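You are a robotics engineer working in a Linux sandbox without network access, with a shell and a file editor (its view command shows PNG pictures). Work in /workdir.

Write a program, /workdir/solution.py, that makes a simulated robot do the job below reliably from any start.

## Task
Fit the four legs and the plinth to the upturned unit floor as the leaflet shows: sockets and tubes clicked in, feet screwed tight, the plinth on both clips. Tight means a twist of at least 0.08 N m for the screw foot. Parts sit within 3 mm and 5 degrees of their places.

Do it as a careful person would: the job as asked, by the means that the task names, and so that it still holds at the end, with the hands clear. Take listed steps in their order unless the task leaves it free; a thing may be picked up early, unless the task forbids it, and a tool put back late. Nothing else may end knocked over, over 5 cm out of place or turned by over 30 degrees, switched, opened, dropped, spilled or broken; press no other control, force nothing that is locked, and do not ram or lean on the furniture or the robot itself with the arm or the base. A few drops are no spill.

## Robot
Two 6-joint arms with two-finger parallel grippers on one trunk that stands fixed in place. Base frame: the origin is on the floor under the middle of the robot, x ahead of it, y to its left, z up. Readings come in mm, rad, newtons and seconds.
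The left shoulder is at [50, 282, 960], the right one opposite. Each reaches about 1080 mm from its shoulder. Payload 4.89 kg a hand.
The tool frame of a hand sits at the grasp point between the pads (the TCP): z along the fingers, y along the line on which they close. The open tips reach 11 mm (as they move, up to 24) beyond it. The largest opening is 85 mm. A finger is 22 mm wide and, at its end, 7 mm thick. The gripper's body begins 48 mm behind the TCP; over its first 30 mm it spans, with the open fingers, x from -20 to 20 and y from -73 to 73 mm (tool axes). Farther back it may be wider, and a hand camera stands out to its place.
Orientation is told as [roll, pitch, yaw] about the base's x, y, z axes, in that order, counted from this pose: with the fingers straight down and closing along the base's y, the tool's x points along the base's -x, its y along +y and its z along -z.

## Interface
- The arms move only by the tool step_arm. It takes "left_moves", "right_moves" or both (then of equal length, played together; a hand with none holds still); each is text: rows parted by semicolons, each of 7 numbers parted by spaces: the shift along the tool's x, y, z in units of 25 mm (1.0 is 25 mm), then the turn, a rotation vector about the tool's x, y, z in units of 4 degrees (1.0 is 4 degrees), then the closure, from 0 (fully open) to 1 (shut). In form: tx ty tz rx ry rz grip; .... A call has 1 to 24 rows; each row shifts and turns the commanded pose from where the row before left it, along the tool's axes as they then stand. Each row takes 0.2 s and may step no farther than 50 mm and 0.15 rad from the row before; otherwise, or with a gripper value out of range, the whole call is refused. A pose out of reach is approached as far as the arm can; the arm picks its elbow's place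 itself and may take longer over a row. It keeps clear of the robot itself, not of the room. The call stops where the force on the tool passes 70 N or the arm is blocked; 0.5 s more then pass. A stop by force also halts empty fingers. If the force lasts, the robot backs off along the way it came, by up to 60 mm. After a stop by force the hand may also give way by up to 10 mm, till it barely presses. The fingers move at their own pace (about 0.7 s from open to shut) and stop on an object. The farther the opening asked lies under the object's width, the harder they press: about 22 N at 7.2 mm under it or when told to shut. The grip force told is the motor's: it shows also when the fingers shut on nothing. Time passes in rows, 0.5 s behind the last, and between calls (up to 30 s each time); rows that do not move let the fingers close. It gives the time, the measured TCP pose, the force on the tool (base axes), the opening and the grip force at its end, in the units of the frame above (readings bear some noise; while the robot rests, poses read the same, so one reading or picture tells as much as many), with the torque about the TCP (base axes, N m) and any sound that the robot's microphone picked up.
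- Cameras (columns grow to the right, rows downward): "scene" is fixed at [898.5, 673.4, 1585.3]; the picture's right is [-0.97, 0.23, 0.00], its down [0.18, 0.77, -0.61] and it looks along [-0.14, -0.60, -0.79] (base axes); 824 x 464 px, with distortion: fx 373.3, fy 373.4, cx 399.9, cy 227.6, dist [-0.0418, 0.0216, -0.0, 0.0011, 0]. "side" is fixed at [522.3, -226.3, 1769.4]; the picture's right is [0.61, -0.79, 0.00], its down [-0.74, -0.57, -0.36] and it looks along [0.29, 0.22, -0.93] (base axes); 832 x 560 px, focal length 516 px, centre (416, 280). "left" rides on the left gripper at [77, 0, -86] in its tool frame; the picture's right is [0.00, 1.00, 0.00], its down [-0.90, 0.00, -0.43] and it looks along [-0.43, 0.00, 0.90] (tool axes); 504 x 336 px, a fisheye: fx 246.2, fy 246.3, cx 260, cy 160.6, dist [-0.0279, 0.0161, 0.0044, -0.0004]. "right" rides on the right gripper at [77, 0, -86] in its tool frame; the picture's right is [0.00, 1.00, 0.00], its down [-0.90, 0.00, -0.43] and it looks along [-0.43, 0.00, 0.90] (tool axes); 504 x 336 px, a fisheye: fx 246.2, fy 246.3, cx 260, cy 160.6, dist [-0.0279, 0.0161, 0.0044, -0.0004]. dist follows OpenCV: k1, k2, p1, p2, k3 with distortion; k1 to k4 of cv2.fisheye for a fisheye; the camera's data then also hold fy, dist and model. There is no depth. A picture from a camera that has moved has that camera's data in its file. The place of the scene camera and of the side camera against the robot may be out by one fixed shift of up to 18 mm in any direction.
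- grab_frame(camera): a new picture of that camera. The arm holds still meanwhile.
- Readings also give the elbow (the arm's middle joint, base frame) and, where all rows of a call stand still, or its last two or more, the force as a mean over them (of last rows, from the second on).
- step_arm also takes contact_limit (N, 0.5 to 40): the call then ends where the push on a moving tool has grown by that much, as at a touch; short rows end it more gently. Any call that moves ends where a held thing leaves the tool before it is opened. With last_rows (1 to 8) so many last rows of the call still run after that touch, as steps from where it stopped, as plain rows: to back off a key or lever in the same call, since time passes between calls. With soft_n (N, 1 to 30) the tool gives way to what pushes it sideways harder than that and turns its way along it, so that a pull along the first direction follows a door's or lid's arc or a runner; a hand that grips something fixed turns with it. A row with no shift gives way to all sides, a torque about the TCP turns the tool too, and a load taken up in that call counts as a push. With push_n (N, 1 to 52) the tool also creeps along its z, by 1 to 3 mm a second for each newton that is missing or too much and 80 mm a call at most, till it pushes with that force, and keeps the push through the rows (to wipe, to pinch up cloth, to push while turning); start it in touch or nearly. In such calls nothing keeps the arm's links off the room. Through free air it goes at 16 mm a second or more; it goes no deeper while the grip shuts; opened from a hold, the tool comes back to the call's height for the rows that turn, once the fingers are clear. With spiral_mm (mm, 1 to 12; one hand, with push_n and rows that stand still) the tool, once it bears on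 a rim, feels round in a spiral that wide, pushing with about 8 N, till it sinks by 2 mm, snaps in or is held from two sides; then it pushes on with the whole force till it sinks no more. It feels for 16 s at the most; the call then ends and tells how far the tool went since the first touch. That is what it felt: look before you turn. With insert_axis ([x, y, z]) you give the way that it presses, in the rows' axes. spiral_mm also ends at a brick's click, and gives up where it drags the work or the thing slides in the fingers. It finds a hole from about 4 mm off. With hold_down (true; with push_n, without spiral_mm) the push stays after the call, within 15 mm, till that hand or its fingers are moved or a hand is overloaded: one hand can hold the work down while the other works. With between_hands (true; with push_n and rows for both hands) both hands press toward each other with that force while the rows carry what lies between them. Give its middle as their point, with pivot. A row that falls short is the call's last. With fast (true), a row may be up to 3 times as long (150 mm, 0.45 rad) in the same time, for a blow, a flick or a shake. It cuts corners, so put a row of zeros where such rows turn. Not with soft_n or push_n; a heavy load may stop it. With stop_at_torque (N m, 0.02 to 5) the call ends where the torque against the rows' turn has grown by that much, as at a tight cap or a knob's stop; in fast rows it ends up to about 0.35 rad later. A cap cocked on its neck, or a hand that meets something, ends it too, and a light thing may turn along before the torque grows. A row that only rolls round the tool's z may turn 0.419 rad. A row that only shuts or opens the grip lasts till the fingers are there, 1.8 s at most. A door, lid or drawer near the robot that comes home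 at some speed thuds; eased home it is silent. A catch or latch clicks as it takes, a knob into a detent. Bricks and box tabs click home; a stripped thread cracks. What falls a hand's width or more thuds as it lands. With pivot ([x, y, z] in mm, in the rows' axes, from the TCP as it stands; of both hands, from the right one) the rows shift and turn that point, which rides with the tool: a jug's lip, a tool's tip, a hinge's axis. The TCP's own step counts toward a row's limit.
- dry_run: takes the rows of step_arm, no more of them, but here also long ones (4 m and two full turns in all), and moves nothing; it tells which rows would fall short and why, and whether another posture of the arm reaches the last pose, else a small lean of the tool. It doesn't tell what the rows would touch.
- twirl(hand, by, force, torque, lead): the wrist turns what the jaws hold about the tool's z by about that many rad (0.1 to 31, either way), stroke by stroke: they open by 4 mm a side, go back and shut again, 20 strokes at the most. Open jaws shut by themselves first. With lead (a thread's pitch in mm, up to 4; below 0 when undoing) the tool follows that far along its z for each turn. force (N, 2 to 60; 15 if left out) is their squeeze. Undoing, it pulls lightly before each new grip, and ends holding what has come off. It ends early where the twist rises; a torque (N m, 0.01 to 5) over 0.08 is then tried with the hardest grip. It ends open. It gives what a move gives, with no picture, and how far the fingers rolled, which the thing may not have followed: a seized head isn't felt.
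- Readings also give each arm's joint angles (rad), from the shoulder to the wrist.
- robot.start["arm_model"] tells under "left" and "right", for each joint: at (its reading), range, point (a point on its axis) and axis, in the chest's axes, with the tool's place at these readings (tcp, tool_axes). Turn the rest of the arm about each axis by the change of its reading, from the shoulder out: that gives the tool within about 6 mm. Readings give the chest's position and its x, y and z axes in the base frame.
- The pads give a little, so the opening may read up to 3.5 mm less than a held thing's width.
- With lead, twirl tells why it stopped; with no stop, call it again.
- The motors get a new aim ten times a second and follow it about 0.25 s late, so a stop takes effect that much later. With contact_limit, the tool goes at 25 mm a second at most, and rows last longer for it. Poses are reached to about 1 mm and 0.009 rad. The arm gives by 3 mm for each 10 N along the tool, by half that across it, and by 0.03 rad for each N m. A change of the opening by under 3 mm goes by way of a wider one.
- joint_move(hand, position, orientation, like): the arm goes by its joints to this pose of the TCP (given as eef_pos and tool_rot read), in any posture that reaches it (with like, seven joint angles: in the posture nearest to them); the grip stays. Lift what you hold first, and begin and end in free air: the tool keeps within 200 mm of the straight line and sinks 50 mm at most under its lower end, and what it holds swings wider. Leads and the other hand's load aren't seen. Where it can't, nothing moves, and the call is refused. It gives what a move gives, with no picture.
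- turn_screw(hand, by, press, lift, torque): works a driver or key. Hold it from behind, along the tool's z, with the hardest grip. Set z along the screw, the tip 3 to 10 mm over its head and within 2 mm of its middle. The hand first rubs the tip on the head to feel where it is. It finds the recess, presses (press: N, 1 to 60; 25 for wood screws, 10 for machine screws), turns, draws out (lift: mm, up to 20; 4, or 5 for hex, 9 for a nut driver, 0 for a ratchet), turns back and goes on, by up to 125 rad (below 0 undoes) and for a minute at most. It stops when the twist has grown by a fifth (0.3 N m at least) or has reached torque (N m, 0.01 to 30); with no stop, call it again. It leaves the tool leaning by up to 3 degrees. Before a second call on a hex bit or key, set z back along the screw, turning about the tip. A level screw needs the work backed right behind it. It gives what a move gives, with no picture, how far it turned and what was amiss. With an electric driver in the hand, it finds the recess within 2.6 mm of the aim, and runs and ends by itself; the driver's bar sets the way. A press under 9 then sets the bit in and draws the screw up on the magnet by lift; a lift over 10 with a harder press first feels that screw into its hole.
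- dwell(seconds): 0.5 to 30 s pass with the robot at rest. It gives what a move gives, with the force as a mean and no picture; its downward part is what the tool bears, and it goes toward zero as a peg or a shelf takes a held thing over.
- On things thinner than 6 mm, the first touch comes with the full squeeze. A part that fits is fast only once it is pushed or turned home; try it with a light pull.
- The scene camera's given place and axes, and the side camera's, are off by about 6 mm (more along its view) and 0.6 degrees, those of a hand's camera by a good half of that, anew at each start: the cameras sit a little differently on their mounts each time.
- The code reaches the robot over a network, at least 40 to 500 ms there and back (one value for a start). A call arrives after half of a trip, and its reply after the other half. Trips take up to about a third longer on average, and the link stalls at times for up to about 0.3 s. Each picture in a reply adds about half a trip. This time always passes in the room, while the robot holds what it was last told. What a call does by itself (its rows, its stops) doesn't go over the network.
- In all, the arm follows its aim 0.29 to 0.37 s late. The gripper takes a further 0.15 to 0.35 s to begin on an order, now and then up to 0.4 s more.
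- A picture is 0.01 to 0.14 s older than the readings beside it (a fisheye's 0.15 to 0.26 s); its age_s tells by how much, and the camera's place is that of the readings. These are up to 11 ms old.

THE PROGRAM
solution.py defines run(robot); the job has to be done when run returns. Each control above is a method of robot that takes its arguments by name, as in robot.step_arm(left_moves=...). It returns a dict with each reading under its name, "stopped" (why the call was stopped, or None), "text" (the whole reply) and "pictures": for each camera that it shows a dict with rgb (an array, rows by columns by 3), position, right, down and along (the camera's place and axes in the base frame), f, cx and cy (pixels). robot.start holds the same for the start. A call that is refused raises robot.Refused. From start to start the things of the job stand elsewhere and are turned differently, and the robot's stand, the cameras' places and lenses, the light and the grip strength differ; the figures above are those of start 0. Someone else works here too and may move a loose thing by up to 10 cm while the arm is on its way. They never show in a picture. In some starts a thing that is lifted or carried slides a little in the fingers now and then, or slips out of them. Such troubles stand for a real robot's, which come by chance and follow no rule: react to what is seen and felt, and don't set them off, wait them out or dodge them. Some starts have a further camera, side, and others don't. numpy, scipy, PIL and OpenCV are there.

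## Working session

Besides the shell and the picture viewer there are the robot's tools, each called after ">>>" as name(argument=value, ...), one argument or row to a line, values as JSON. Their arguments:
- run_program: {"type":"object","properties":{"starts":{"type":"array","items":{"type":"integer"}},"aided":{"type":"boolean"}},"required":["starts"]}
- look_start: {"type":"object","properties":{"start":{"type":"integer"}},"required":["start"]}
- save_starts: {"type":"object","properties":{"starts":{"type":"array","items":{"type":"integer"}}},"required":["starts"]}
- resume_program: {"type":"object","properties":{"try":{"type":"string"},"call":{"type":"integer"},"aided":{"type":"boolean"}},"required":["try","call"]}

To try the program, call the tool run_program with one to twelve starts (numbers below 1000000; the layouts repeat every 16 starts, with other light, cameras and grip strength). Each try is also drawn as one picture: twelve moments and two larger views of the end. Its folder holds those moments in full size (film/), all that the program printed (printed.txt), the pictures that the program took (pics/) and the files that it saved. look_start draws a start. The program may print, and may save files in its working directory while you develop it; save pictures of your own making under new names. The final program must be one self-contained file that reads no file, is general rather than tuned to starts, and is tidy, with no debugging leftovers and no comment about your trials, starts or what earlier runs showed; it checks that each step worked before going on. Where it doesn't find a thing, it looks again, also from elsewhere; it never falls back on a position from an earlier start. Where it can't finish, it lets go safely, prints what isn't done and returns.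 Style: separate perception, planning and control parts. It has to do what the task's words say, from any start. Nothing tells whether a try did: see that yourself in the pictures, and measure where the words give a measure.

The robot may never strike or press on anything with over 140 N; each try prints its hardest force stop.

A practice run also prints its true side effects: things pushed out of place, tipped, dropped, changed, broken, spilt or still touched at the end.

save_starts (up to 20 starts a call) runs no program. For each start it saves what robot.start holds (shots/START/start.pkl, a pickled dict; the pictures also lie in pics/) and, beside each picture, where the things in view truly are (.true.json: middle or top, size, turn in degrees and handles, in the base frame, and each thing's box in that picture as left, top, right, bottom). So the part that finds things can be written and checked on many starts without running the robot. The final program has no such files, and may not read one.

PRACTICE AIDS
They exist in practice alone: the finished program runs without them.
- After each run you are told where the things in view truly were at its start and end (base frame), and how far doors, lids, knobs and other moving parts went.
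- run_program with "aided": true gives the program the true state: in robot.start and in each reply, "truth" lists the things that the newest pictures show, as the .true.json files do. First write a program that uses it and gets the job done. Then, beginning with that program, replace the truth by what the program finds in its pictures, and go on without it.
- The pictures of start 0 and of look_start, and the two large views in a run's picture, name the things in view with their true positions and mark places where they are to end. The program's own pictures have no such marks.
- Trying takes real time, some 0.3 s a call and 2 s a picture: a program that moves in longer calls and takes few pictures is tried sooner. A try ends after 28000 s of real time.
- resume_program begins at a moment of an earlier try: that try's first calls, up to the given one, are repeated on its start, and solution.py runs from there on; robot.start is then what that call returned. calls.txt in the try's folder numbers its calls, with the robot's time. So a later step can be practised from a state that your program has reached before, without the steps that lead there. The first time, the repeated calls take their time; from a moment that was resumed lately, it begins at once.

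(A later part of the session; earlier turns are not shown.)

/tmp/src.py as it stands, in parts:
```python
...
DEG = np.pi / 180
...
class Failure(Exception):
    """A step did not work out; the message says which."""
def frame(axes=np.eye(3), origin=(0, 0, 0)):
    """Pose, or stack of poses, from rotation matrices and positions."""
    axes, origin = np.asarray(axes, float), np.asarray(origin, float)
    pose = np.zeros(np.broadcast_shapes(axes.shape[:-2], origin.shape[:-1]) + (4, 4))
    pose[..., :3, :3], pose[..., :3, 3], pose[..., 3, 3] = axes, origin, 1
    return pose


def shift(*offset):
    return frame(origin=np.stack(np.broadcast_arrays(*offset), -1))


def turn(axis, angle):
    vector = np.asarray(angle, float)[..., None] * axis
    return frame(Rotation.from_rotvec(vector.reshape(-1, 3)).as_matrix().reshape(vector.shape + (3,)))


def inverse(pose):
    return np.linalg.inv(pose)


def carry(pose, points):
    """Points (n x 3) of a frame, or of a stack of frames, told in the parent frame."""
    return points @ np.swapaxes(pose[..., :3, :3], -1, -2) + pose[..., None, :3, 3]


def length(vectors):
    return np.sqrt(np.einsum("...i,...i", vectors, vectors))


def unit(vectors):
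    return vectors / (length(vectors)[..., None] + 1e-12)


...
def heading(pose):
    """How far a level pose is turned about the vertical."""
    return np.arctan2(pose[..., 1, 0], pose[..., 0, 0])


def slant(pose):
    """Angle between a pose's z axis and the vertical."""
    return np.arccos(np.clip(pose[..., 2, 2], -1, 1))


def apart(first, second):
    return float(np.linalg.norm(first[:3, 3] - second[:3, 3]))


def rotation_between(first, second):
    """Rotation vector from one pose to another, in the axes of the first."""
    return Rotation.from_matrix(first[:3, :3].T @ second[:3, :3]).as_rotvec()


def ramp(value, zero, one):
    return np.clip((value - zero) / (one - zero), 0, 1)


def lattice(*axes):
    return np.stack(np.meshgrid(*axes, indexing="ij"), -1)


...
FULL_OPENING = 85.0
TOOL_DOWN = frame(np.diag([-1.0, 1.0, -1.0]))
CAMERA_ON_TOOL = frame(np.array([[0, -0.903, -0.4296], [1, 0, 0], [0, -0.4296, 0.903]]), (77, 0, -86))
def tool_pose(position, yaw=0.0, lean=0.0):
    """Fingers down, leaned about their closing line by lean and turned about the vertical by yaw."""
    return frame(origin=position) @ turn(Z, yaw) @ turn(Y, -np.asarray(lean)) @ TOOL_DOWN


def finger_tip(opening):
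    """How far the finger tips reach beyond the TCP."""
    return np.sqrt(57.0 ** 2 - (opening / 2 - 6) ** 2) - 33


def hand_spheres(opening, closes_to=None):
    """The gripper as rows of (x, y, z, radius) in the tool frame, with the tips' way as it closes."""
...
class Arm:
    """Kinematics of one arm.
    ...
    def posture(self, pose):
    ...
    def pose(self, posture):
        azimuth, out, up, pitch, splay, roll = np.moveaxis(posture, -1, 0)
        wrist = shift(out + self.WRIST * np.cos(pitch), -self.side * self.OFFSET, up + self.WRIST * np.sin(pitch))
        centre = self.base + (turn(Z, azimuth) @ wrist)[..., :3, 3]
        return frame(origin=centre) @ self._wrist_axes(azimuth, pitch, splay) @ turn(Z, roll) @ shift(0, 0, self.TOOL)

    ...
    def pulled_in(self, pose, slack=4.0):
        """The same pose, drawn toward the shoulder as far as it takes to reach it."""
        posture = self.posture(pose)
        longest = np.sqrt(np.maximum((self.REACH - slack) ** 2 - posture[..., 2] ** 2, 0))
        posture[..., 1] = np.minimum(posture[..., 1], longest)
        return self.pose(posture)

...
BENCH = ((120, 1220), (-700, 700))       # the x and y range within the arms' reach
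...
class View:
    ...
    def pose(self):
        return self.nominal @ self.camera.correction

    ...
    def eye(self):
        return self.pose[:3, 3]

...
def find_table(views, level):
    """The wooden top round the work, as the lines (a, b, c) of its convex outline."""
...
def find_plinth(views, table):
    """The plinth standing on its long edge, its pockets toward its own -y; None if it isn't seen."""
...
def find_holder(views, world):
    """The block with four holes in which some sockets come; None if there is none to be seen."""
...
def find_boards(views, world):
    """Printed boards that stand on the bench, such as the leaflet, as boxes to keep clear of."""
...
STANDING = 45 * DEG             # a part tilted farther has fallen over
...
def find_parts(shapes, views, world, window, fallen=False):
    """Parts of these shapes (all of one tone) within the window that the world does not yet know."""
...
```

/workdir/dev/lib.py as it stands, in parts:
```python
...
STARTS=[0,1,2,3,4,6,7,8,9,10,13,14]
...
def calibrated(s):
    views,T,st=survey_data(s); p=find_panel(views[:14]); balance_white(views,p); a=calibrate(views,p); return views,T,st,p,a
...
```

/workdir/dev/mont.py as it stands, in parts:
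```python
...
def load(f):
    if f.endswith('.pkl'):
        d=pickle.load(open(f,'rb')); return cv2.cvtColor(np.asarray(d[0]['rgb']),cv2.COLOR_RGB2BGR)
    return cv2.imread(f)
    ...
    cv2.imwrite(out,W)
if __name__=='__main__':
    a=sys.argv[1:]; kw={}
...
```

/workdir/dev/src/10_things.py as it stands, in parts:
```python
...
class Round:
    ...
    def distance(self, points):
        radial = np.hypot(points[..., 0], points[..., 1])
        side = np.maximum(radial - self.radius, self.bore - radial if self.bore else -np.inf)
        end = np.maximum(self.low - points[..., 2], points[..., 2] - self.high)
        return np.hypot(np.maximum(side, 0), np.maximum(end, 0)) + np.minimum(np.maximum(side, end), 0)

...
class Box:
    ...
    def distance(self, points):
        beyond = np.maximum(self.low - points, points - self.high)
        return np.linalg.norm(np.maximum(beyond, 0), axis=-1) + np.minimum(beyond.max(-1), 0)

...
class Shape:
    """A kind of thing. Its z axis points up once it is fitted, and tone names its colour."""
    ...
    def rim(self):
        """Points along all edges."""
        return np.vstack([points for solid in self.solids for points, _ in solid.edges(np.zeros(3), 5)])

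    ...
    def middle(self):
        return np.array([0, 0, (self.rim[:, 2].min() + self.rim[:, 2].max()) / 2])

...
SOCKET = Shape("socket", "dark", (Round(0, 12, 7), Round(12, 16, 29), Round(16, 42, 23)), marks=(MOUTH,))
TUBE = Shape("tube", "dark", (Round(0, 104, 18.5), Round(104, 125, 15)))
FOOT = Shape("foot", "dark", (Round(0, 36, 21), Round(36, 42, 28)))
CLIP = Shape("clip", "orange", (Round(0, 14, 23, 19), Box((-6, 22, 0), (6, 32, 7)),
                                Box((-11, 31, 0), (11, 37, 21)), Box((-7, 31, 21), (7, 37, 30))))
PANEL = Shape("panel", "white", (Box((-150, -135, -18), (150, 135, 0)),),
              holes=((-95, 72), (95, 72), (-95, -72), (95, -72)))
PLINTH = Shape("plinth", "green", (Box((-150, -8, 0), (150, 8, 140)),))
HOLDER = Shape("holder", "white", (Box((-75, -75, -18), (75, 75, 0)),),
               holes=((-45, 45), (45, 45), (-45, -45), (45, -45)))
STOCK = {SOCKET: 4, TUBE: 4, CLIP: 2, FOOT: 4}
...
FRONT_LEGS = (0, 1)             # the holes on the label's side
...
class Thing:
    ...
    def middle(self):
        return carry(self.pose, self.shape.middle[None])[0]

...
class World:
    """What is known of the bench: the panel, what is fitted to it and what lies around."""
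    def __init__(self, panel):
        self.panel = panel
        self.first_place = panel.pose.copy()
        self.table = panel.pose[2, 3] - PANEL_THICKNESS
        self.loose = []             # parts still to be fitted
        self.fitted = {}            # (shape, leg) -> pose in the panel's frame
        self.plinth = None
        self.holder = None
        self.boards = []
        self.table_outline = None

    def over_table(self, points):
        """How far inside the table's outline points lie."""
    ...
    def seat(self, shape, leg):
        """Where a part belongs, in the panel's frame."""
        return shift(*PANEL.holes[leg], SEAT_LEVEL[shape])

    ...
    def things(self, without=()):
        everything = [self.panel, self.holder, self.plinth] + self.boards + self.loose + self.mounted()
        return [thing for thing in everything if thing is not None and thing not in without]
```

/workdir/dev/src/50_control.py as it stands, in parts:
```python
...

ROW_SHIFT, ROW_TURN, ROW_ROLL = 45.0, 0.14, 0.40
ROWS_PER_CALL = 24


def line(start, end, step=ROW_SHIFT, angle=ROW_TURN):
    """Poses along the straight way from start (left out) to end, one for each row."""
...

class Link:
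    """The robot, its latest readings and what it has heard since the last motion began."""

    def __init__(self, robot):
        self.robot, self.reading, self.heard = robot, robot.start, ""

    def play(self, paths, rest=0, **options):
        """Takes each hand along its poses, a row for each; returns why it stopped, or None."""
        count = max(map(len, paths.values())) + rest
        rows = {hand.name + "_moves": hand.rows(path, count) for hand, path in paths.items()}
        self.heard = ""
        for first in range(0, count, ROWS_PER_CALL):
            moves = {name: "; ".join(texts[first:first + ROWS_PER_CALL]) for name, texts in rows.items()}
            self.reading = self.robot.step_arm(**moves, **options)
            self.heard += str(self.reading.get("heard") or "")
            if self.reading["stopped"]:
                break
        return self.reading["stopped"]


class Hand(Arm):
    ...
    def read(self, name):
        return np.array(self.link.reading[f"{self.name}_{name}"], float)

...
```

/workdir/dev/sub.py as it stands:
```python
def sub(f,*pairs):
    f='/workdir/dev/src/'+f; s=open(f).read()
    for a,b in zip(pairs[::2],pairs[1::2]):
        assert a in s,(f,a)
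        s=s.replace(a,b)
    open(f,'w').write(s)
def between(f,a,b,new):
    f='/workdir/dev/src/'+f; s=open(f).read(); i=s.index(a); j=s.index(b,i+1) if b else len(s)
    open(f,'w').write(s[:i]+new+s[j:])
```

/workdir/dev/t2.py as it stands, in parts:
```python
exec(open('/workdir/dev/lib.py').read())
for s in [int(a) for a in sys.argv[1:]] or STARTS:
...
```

```bash
cd /workdir; cat > dev/src/40_plan.py <<'E'


# ======================================================================================
# Planning
# ======================================================================================

ROW_SHIFT, ROW_TURN, ROW_ROLL = 45.0, 0.14, 0.40        # the most that one row is asked to do
YAWS = np.arange(0, 360, 15) * DEG
LEANS = np.arange(-56, 57, 8) * DEG
PAD_POINT, PAD_HALF_WIDTH = 13.0, 11.0                  # a part is pinched this far back from the tips
ROOMS = (16.0, 8.0)                                     # opening to spare round a part, ample and scant
WIDTH = {SOCKET: 46.0, TUBE: 37.0, FOOT: 56.0, CLIP: 46.0, PLINTH: 16.0}
PINCH_LEVEL = {SOCKET: 0.0, TUBE: 88.0, FOOT: 39.0, CLIP: 0.0, PLINTH: 128.0}
TIPS_ABOVE = {SOCKET: 18.0, TUBE: 0.0, FOOT: 0.0, CLIP: 3.0, PLINTH: 0.0}
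ENTRY = {SOCKET: 12.0, TUBE: 25.0, FOOT: 21.0, CLIP: 100.0}     # over its seat, a part first meets the leg
THREAD, PITCH = 11.0, 4.0                               # how far a foot screws down, and by how much a turn


@dataclass
class Grasp:
    """A way to hold a part: the tool's pose in the part's frame and the opening to come and go with."""
    hand: Arm
    shape: Shape
    tool: np.ndarray
    opening: float
    cost: float = 0.0

    def held(self, tool_pose):
        return Thing(self.shape, tool_pose @ inverse(self.tool))

    @property
    def spheres(self):
        """The hand together with points on the part."""
        points = carry(inverse(self.tool), self.shape.rim[::3])
        return np.vstack([hand_spheres(self.opening), np.pad(points, ((0, 0), (0, 1)))])


def raised(pose, height):
    return shift(0, 0, height) @ pose


def line(start, end, step=ROW_SHIFT, angle=ROW_TURN):
    """Poses along the straight way from start (left out) to end, one for each row."""
    vector = rotation_between(start, end)
    count = int(max(1, np.ceil(apart(start, end) / step), np.ceil(np.linalg.norm(vector) / angle)))
    shares = np.arange(1, count + 1)[:, None] / count
    axes = start[:3, :3] @ Rotation.from_rotvec(shares * vector).as_matrix()
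    return list(frame(axes, start[:3, 3] + shares * (end[:3, 3] - start[:3, 3])))


def through(poses, step=ROW_SHIFT):
    return [pose for start, end in zip(poses, poses[1:]) for pose in line(start, end, step)]


# ---- keeping clear

def clearance(arm, poses, hand, things, table):
    """The smallest gap, at each pose, between the arm and the things; told up to 40 mm.

    The height of the table and of the boards on it is well known, so gaps to them count threefold.
    """
    centres, radii = arm.spheres(poses, hand)
    gaps = np.minimum(3 * (centres[..., 2] - radii - table), 40)
    for thing in things:
        near = length(centres - thing.middle) - radii < thing.shape.size + 40
        gap = thing.distance(centres[near]) - np.broadcast_to(radii, near.shape)[near]
        gaps[near] = np.minimum(gaps[near], gap * (3 if thing.shape.holes else 1))
    return gaps.min(1)


def rate(arm, poses, way, hand, things, world, touched=()):
    """What it costs to work at each tool pose; infinite where the arm cannot.

    The tool leaves by the straight way and then upward. It may come very near the touched things.
    """
    outside = frame(origin=way) @ poses
    slack = np.minimum(arm.slack(poses), arm.slack(outside))
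    gap = np.where(slack > 5, 40.0, 0.0)
    for share, height in ((0, 0), (1, 0), (1, 50), (1, 120), (0.33, 0), (0.66, 0), (1, 25), (1, 85), (1, 160)):
        live = np.flatnonzero(gap > 2.5)
        if len(live):
            station = arm.pulled_in(frame(origin=share * way + height * Z) @ poses[live])
            gap[live] = np.minimum(gap[live], clearance(arm, station, hand, things, world.table))
            gap[live] *= clearance(arm, station, hand, touched, world.table) > 0.8
    _, out, _, _, splay, roll = arm.posture(poses).T
    cost = ramp(slack, 45, 5) + 2.5 * ramp(gap, 16, 2.5) + (splay / 0.9) ** 2 + 0.3 * (roll / 3) ** 4 + out / 2000
    for failed in world.failed:
        cost += 2.0 * (length(poses[:, :3, 3] - failed[:3, 3]) < 25) * (length(poses[:, :3, :3] - failed[:3, :3]).max(1) < 0.45)
    return np.where(gap > 2.5, cost, np.inf)


def swing(arm, start, end):
    """Rows from start to end along which the posture changes evenly."""
    first, last = arm.posture(start), arm.posture(end)
    rough = arm.pose(np.linspace(first, last, 9))
    need = max(max(apart(a, b) / ROW_SHIFT, length(rotation_between(a, b)) / ROW_TURN) for a, b in zip(rough, rough[1:]))
    return list(arm.pose(np.linspace(first, last, int(8.2 * need) + 2))[1:])


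def climb(arm, pose, height):
    """Poses straight up from pose to the height, drawn in where the arm's reach ends."""
    rises = np.linspace(0, max(height - pose[2, 3], 0), int(max(height - pose[2, 3], 0) / 38) + 2)
    return list(arm.pulled_in(raised(pose, rises)))


def plan_travel(arm, start, end, hand, world, without=()):
    """A way from start to end: up, across at the lowest height that is clear, and down."""
    best, widest = None, 3.0
    for height in max(start[2, 3], end[2, 3]) + np.arange(0, 330, 30):
        up, down = climb(arm, start, height), climb(arm, end, height)[::-1]
        across = swing(arm, up[-1], down[0])
        dense = np.array(through([up[-1]] + across, 15))
        gap = clearance(arm, dense, hand, world.things(without), world.table).min()
        if gap > widest + 2:
            best, widest = up[1:] * (height > start[2, 3] + 1) + across + down[1:] * (height > end[2, 3] + 1), gap
        if widest > 20:
            break
    if best is None:
        raise Failure("no clear way for the arm")
    return through([start] + best)


def plan_views(arms, point, world, count, height=270.0):
    """Tool poses, count for each arm, from which its camera sees the point from far-apart sides."""
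    yaw, lean, aim = lattice(YAWS, np.arange(-16, 41, 8) * DEG, (0.0, 0.35)).reshape(-1, 3).T
    turned = tool_pose((0, 0, 0), yaw, lean)
    camera = turned @ CAMERA_ON_TOOL
    rays = camera[:, :3, 2] - aim[:, None] * camera[:, :3, 1]
    level = world.table + height + camera[:, 2, 3]
    eyes = point - rays * ((point[2] - level) / np.minimum(rays[:, 2], -0.1))[:, None]
    plans, taken = [], []
    for arm in arms:
        poses = arm.pulled_in(frame(turned[:, :3, :3], eyes - camera[:, :3, 3]), 12)
        seen_from = poses @ CAMERA_ON_TOOL
        sight = unit(point - seen_from[:, :3, 3])
        merit = 250 / length(point - seen_from[:, :3, 3]) * (np.sum(sight * unit(rays), 1) > 0.96) * (sight[:, 2] < -0.5)
        merit *= (arm.slack(poses) > 5) * (clearance(arm, poses, hand_spheres(FULL_OPENING), world.things(), world.table) > 25)
        merit *= (arm.posture(poses)[:, 1] > 220) & (abs(arm.posture(poses)[:, 5]) < 2.7)
        chosen = []
        for _ in range(count):
            fresh = np.min([np.minimum(length(sight - other), 0.7) for other in taken] + [np.full(len(sight), 0.7)], 0)
            if (merit * fresh).max() > 0.06:
                chosen.append(np.argmax(merit * fresh))
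                taken.append(sight[chosen[-1]])
        plans += [(arm, poses[index]) for index in sorted(chosen, key=lambda index: arm.posture(poses[index])[5])]
    return plans


# ---- taking a part and putting it on a leg

def pinch(shape, yaw, lean):
    """Tool poses in a part's frame that pinch it across its axis."""
    level = np.maximum(PINCH_LEVEL[shape], TIPS_ABOVE[shape] + PAD_POINT * np.cos(lean) + PAD_HALF_WIDTH * abs(np.sin(lean)))
    return shift(0, 0, level) @ tool_pose((0, 0, 0), yaw, lean) @ shift(0, 0, PAD_POINT - finger_tip(WIDTH[shape]))


def way_off(part):
    """The straight way by which open fingers come clear of a part."""
    if slant(part.pose) > STANDING:
        return 45 * Z
    return part.pose[:3, 2] * {TUBE: 62, PLINTH: 45}.get(part.shape, 36)


def rate_pinches(arm, part, world, room):
    """Cost of taking the part, for each of YAWS and LEANS."""
    yaw, lean = lattice(YAWS, LEANS).reshape(-1, 2).T
    hand = hand_spheres(WIDTH[part.shape] + room, WIDTH[part.shape])
    cost = rate(arm, part.pose @ pinch(part.shape, yaw, lean), way_off(part), hand, world.things([part]), world, [part])
    cost += (lean / 0.8) ** 2 + 1.5 * (room < ROOMS[0]) + abs((part.pose @ tool_pose((0, 0, 0), yaw, lean))[:, 2, 1])
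    if part.shape is CLIP:
        cost[abs(np.sin(yaw)) < np.cos(35 * DEG)] = np.inf
    return cost.reshape(len(YAWS), len(LEANS))


def rate_mounts(arm, shape, tools, leg, world, opening):
    """Cost of bringing a part to its leg with each tool pose (in the part's frame), and the poses that let it go.

    A clip is let go above its seat where the hand cannot follow it down the tube.
    """
    seated = world.panel.pose @ world.seat(shape, leg) @ tools
    own = [Thing(kind, world.panel.pose @ pose) for (kind, where), pose in world.fitted.items() if where == leg]
    others = [thing for thing in world.things() if all(apart(thing.pose, mine.pose) > 0.1 for mine in own)]
    hand, costs, poses = hand_spheres(opening, WIDTH[shape]), np.full(len(tools), np.inf), seated.copy()
    for short in {CLIP: (1, 20, 38), FOOT: (THREAD,)}.get(shape, (0,)):
        way = max(ENTRY[shape] + 12 - short, way_off(Thing(shape, np.eye(4)))[2]) * Z
        cost = rate(arm, raised(seated, short), way, hand, others, world, own) + short / 60
        poses[cost < costs] = raised(seated, short)[cost < costs]
        costs = np.minimum(costs, cost)
    return costs, poses


def plan_fitting(arms, parts, leg, world):
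    """The (part, grasp) by which one of the parts goes to the leg in one carry most easily; None if none can."""
    shape, plans = parts[0].shape, []
    tools = pinch(shape, *lattice(YAWS, LEANS).reshape(-1, 2).T)
    for arm in arms:
        mount = rate_mounts(arm, shape, tools, leg, world, WIDTH[shape] + ROOMS[0])[0].reshape(len(YAWS), len(LEANS))
        mount = mount if shape is CLIP else mount.min(0)
        for part, room in itertools.product(parts, ROOMS) if np.isfinite(mount).any() else ():
            cost = (rate_pinches(arm, part, world, room) + mount).ravel()
            plans.append((part, Grasp(arm, shape, tools[cost.argmin()], WIDTH[shape] + room, cost.min())))
    return min((plan for plan in plans if np.isfinite(plan[1].cost)), key=lambda plan: plan[1].cost, default=None)


def plan_mount(grasp, leg, world):
    """The tool pose at which the held part is let go on the leg."""
    tools = turn(Z, [0.0] if grasp.shape is CLIP else np.arange(0, 360, 7.5) * DEG) @ grasp.tool
    costs, poses = rate_mounts(grasp.hand, grasp.shape, tools, leg, world, grasp.opening)
    costs += 0.1 * abs(grasp.hand.posture(poses)[:, 5] - grasp.hand.posture(grasp.hand.place)[5])
    if not np.isfinite(costs).any():
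        raise Failure(f"the {grasp.shape.name} cannot reach its place as it is held")
    return poses[costs.argmin()]


def plan_strokes(arms, leg, world):
    """The arm, its lean and the yaws between which it turns a foot clockwise in the longest strokes."""
    foot = Thing(FOOT, raised(world.panel.pose @ world.seat(FOOT, leg), THREAD))
    others = [thing for thing in world.things() if length((thing.pose - foot.pose)[:2, 3]) > 5]
    hand, step, plans = hand_spheres(WIDTH[FOOT] + ROOMS[0]), 7.5 * DEG, []
    for arm, lean in itertools.product(arms, np.array([0, 6, 12, 18, 26]) * DEG):
        azimuth = arm.posture(foot.pose @ TOOL_DOWN)[0] - heading(foot.pose)
        yaws = azimuth + np.arange(22, -23, -1) * step
        clear = np.isfinite(rate(arm, foot.pose @ pinch(FOOT, yaws, lean), 32 * Z, hand, others, world))
        runs, count = ndimage.label(clear)
        if count:
            stroke = yaws[runs == 1 + np.bincount(runs)[1:].argmax()]
            ease = (stroke[0] - stroke[-1]) * (1 + 2 * (lean == 0)) + arm.slack(foot.pose @ TOOL_DOWN) / 1000
            plans += [(ease, arm, lean, stroke[0], stroke[-1])] * (len(stroke) > 5)
    if not plans:
        raise Failure("no arm reaches a foot to turn it")
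    return max(plans, key=lambda plan: plan[0])[1:]
E
python - <<'E'
exec(open('/workdir/dev/sub.py').read())
sub('10_things.py','''        self.table_outline = None
''','''        self.table_outline = None
        self.failed = []            # tool poses at which something went wrong
''')
between('50_control.py','ROW_SHIFT, ROW_TURN','class Link','ROWS_PER_CALL = 24\n\n\n')
E
cat > dev/t4.py <<'E'
exec(open('/workdir/dev/lib.py').read())
import os
def world_of(s):
    f=f'/tmp/world{s}.pkl'
    if not os.path.exists(f):
        views,T,st,p,a=calibrated(s); w=World(p); w.table_outline=find_table(views,w.table)
        w.plinth=find_plinth(views,w.table); w.boards=find_boards(views,w)
        w.loose+=find_parts((SOCKET,TUBE,FOOT),views,w,BENCH); w.loose+=find_parts((CLIP,),views,w,BENCH); w.holder=find_holder(views,w)
        pickle.dump((p.pose,w.table_outline,w.plinth.pose,[(b.shape.solids[0].low,b.shape.solids[0].high,b.pose) for b in w.boards],[(t.shape.name,t.pose) for t in w.loose],w.holder.pose,st),open(f,'wb'))
    p,o,pl,b,l,h,st=pickle.load(open(f,'rb'))
    w=World(Thing(PANEL,p)); w.table_outline=o; w.plinth=Thing(PLINTH,pl); w.boards=[Thing(Shape('board','white',(Box(a,c),)),q) for a,c,q in b]
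    w.loose=[Thing({k.name:k for k in STOCK}[n],q) for n,q in l]; w.holder=Thing(HOLDER,h)
    arms=[Arm(n,st) for n in ('left','right')]
    for a in arms: a.place=tool_pose((450,520*a.side,1090))
    return w,arms
def lean_of(g): return round(np.arcsin(-g.tool[2,0])/DEG)
if __name__=='__main__':
  for s in [int(a) for a in sys.argv[1:]] or STARTS:
    w,arms=world_of(s); out=[]; t0=time.time()
    for shape in (SOCKET,TUBE,CLIP,FOOT):
        legs=sorted(FRONT_LEGS if shape is CLIP else range(4),key=lambda l:-(w.panel.pose@w.seat(shape,l))[0,3])
        for leg in legs:
            parts=[p for p in w.loose if p.shape is shape]
            r=plan_fitting(arms,parts,leg,w)
            if r is None: out.append(f'NONE-{shape.name}{leg}{[p.middle[:2].round() for p in parts]}'); w.loose.remove(parts[0])
            else:
                p,g=r; w.loose.remove(p); m=plan_mount(g,leg,w)
                a=g.hand; st=a.pulled_in(raised(p.pose@g.tool,50)); en=a.pulled_in(raised(m,ENTRY[shape]+30))
                try: path=plan_travel(a,st,en,g.spheres,w); hi=max(q[2,3] for q in path)
                except Failure: hi=-1
                out.append(f"{shape.name[0]}{a.name[0]}{lean_of(g):+d}:{g.cost:.1f}{'n' if g.opening<WIDTH[shape]+10 else ''}{'!' if hi<0 else ''}")
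            w.fitted[shape,leg]=w.seat(shape,leg)
            if shape is FOOT:
                try: a,l,y0,y1=plan_strokes(arms,leg,w); out.append(f'({a.name[0]}{l/DEG:.0f},{(y0-y1)/DEG:.0f})')
                except Failure: out.append('(NOSCREW)')
    print(s,f'{time.time()-t0:.0f}s',' '.join(out).replace('array',''))
E
(python dev/t4.py 0 1 2 3 4 6 > /tmp/o1 2>&1 & python dev/t4.py 7 8 9 10 13 14 > /tmp/o2 2>&1; wait); cat /tmp/o1 /tmp/o2
```

```text
Traceback (most recent call last):
  File "/workdir/dev/t4.py", line 29, in <module>
    try: path=plan_travel(a,st,en,g.spheres,w); hi=max(q[2,3] for q in path)
              ~~~~~~~~~~~^^^^^^^^^^^^^^^^^^^^^
  File "src", line 1036, in plan_travel
TypeError: can't multiply sequence by non-int of type 'numpy.bool'
Traceback (most recent call last):
  File "/workdir/dev/t4.py", line 29, in <module>
    try: path=plan_travel(a,st,en,g.spheres,w); hi=max(q[2,3] for q in path)
              ~~~~~~~~~~~^^^^^^^^^^^^^^^^^^^^^
  File "src", line 1036, in plan_travel
TypeError: can't multiply sequence by non-int of type 'numpy.bool'
```

```bash
cd /workdir; python - <<'E'
exec(open('/workdir/dev/sub.py').read())
sub('40_plan.py','''    rises = np.linspace(0, max(height - pose[2, 3], 0), int(max(height - pose[2, 3], 0) / 38) + 2)
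    return list(arm.pulled_in(raised(pose, rises)))''','''    rise = max(height - pose[2, 3], 0)
    return list(arm.pulled_in(raised(pose, np.linspace(0, rise, int(np.ceil(rise / 38)) + 1))))''',
'up[1:] * (height > start[2, 3] + 1) + across + down[1:] * (height > end[2, 3] + 1), gap','up[1:] + across + down[1:], gap',
'''            plans += [(ease, arm, lean, stroke[0], stroke[-1])] * (len(stroke) > 5)''','''            if len(stroke) > 5:
                plans.append((ease, arm, lean, stroke[0], stroke[-1]))''')
E
(python dev/t4.py 0 1 2 3 4 6 > /tmp/o1 2>&1 & python dev/t4.py 7 8 9 10 13 14 > /tmp/o2 2>&1; wait); cat /tmp/o1 /tmp/o2
```

```text
0 8s sl+8:0.7 sl+16:0.8 sl+8:0.7 sl+8:0.7 tl+8:0.6 tl+24:1.0 tl+0:0.7 tl+8:0.7 cr+40:4.4 cr+16:3.3 fl+16:1.0 (l12,165) fr+16:1.1 (r26,135) fl+8:0.9 (l0,330) fr+0:0.9 (r0,330)
1 11s sl+8:0.6 sl+8:0.6 sl+8:0.6 sl+8:0.6 tl+8:0.7 tl+8:0.7 tl+8:0.7 tl+8:0.7 cr+8:2.0 cr+16:2.4 fr+0:0.7 (r0,330) fr+8:0.8 (l0,330) fr+0:0.7 (r0,330) fr+8:0.8 (l0,330)
2 8s sl+24:0.9 sl+8:0.7 sl+8:0.7 sl+8:0.8 tr+16:0.8 tl+16:0.9 tl+40:1.6 tl+48:2.4 cr+8:3.5 NONE-clip0[([ 965., -287.])] fr+16:0.9 (r18,150) fl+8:0.9 (l0,330) fr+8:0.8 (r0,330) fr+16:1.0 (l0,330)
3 10s sl+8:0.6 sl+8:0.6 sl+8:0.6 sr+48:2.0 tl+16:0.8 tl+0:0.7 tl+8:0.7 tl+16:0.8 cr+8:2.4 cr-16:3.1 fr+8:0.7 (r0,330) fr+8:0.8 (l0,330) fr+8:0.7 (r0,330) fr+8:0.8 (l0,330)
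4 9s sl+8:0.7 sl+8:0.7 sl+24:1.0 sl+24:1.4 tl+16:0.8 tl+0:0.7 tl+24:1.0 tl+32:1.2 cl+16:2.1 NONE-clip0[([ 842., -160.])] fl+16:0.9 (l18,150) fl+8:0.9 (l0,330) fr+0:0.8 (l0,330) fl+8:0.8 (l0,330)
6 9s sl+8:0.6 sl+24:1.0 sl+8:0.6 sl+8:0.7 tl+8:0.6 tr+24:1.0 tl+0:0.6 tl+24:1.0 cr+24:2.7 NONE-clip1[([ 924., -334.])] fl+8:1.0 (l0,330) fr+8:0.8 (r0,330) fr+8:0.9 (l0,330) fr+8:0.8 (r0,330)
7 9s sl+8:0.6 sr+8:0.7 sl+16:0.9 sl+16:1.0 tl+8:0.7 tl+16:0.8 tl+8:0.7 tl+8:0.7 cr+24:3.0 cr+8:3.0 fl+8:0.9 (l0,330) fr+8:0.8 (r0,330) fr+0:0.8 (l0,330) fr+8:0.8 (r0,330)
8 8s sr+8:0.8 sl+8:0.6 sl+8:0.7 sl+40:1.5 tr+8:0.7 tl+8:0.8 tl+8:0.8 tl+48:1.9 cr+32:1.8 cr+24:3.2 fr+16:0.9 (r6,165) fr+24:1.1 (l6,165) fr+0:0.8 (r0,330) fr+8:0.9 (l0,330)
9 12s sl+8:0.5 sr+8:0.5 sl+0:0.5 sr+8:0.5 tl+0:0.5 tr+8:0.5 tl+8:0.4 tr-16:0.5 cr+16:3.3 cr+32:3.3 fr+8:0.9 (r0,330) fr+0:0.9 (r0,330) fr+8:0.8 (l0,330) fr+16:0.9 (r0,330)
10 8s sl+16:0.7 sl-8:0.7 sl+24:1.0 sl+16:1.1 tl+24:0.9 tl+8:0.7 tl+8:0.7 tl+40:2.0 cr+16:2.3 cl+8:3.1 fr+16:0.9 (r18,150) fl+8:1.0 (l0,330) fr+8:0.8 (r0,330) fr+8:1.0 (l0,330)
13 10s sl+8:0.6 sl+8:0.6 sl+8:0.6 sl+16:0.8 tl+8:0.6 tl+0:0.7 tl+8:0.6 tl+8:0.6 cr+16:2.4 NONE-clip0[([ 892., -150.])] fr+8:0.8 (l0,330) fl+8:0.9 (l0,330) fr+0:0.8 (l0,330) fl+8:0.9 (l0,330)
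14 9s sl+8:0.6 sl+0:0.6 sl+8:0.6 NONE-socket3[([1083.,  181.])] tl+8:0.8 tl+8:0.7 tl+16:0.9 tl+24:1.1 cr+8:2.7 cr+8:3.0 fr+8:0.8 (r0,330) fr+16:0.9 (l0,330) fr+8:0.8 (r0,330) fr+8:0.8 (l0,330)
```

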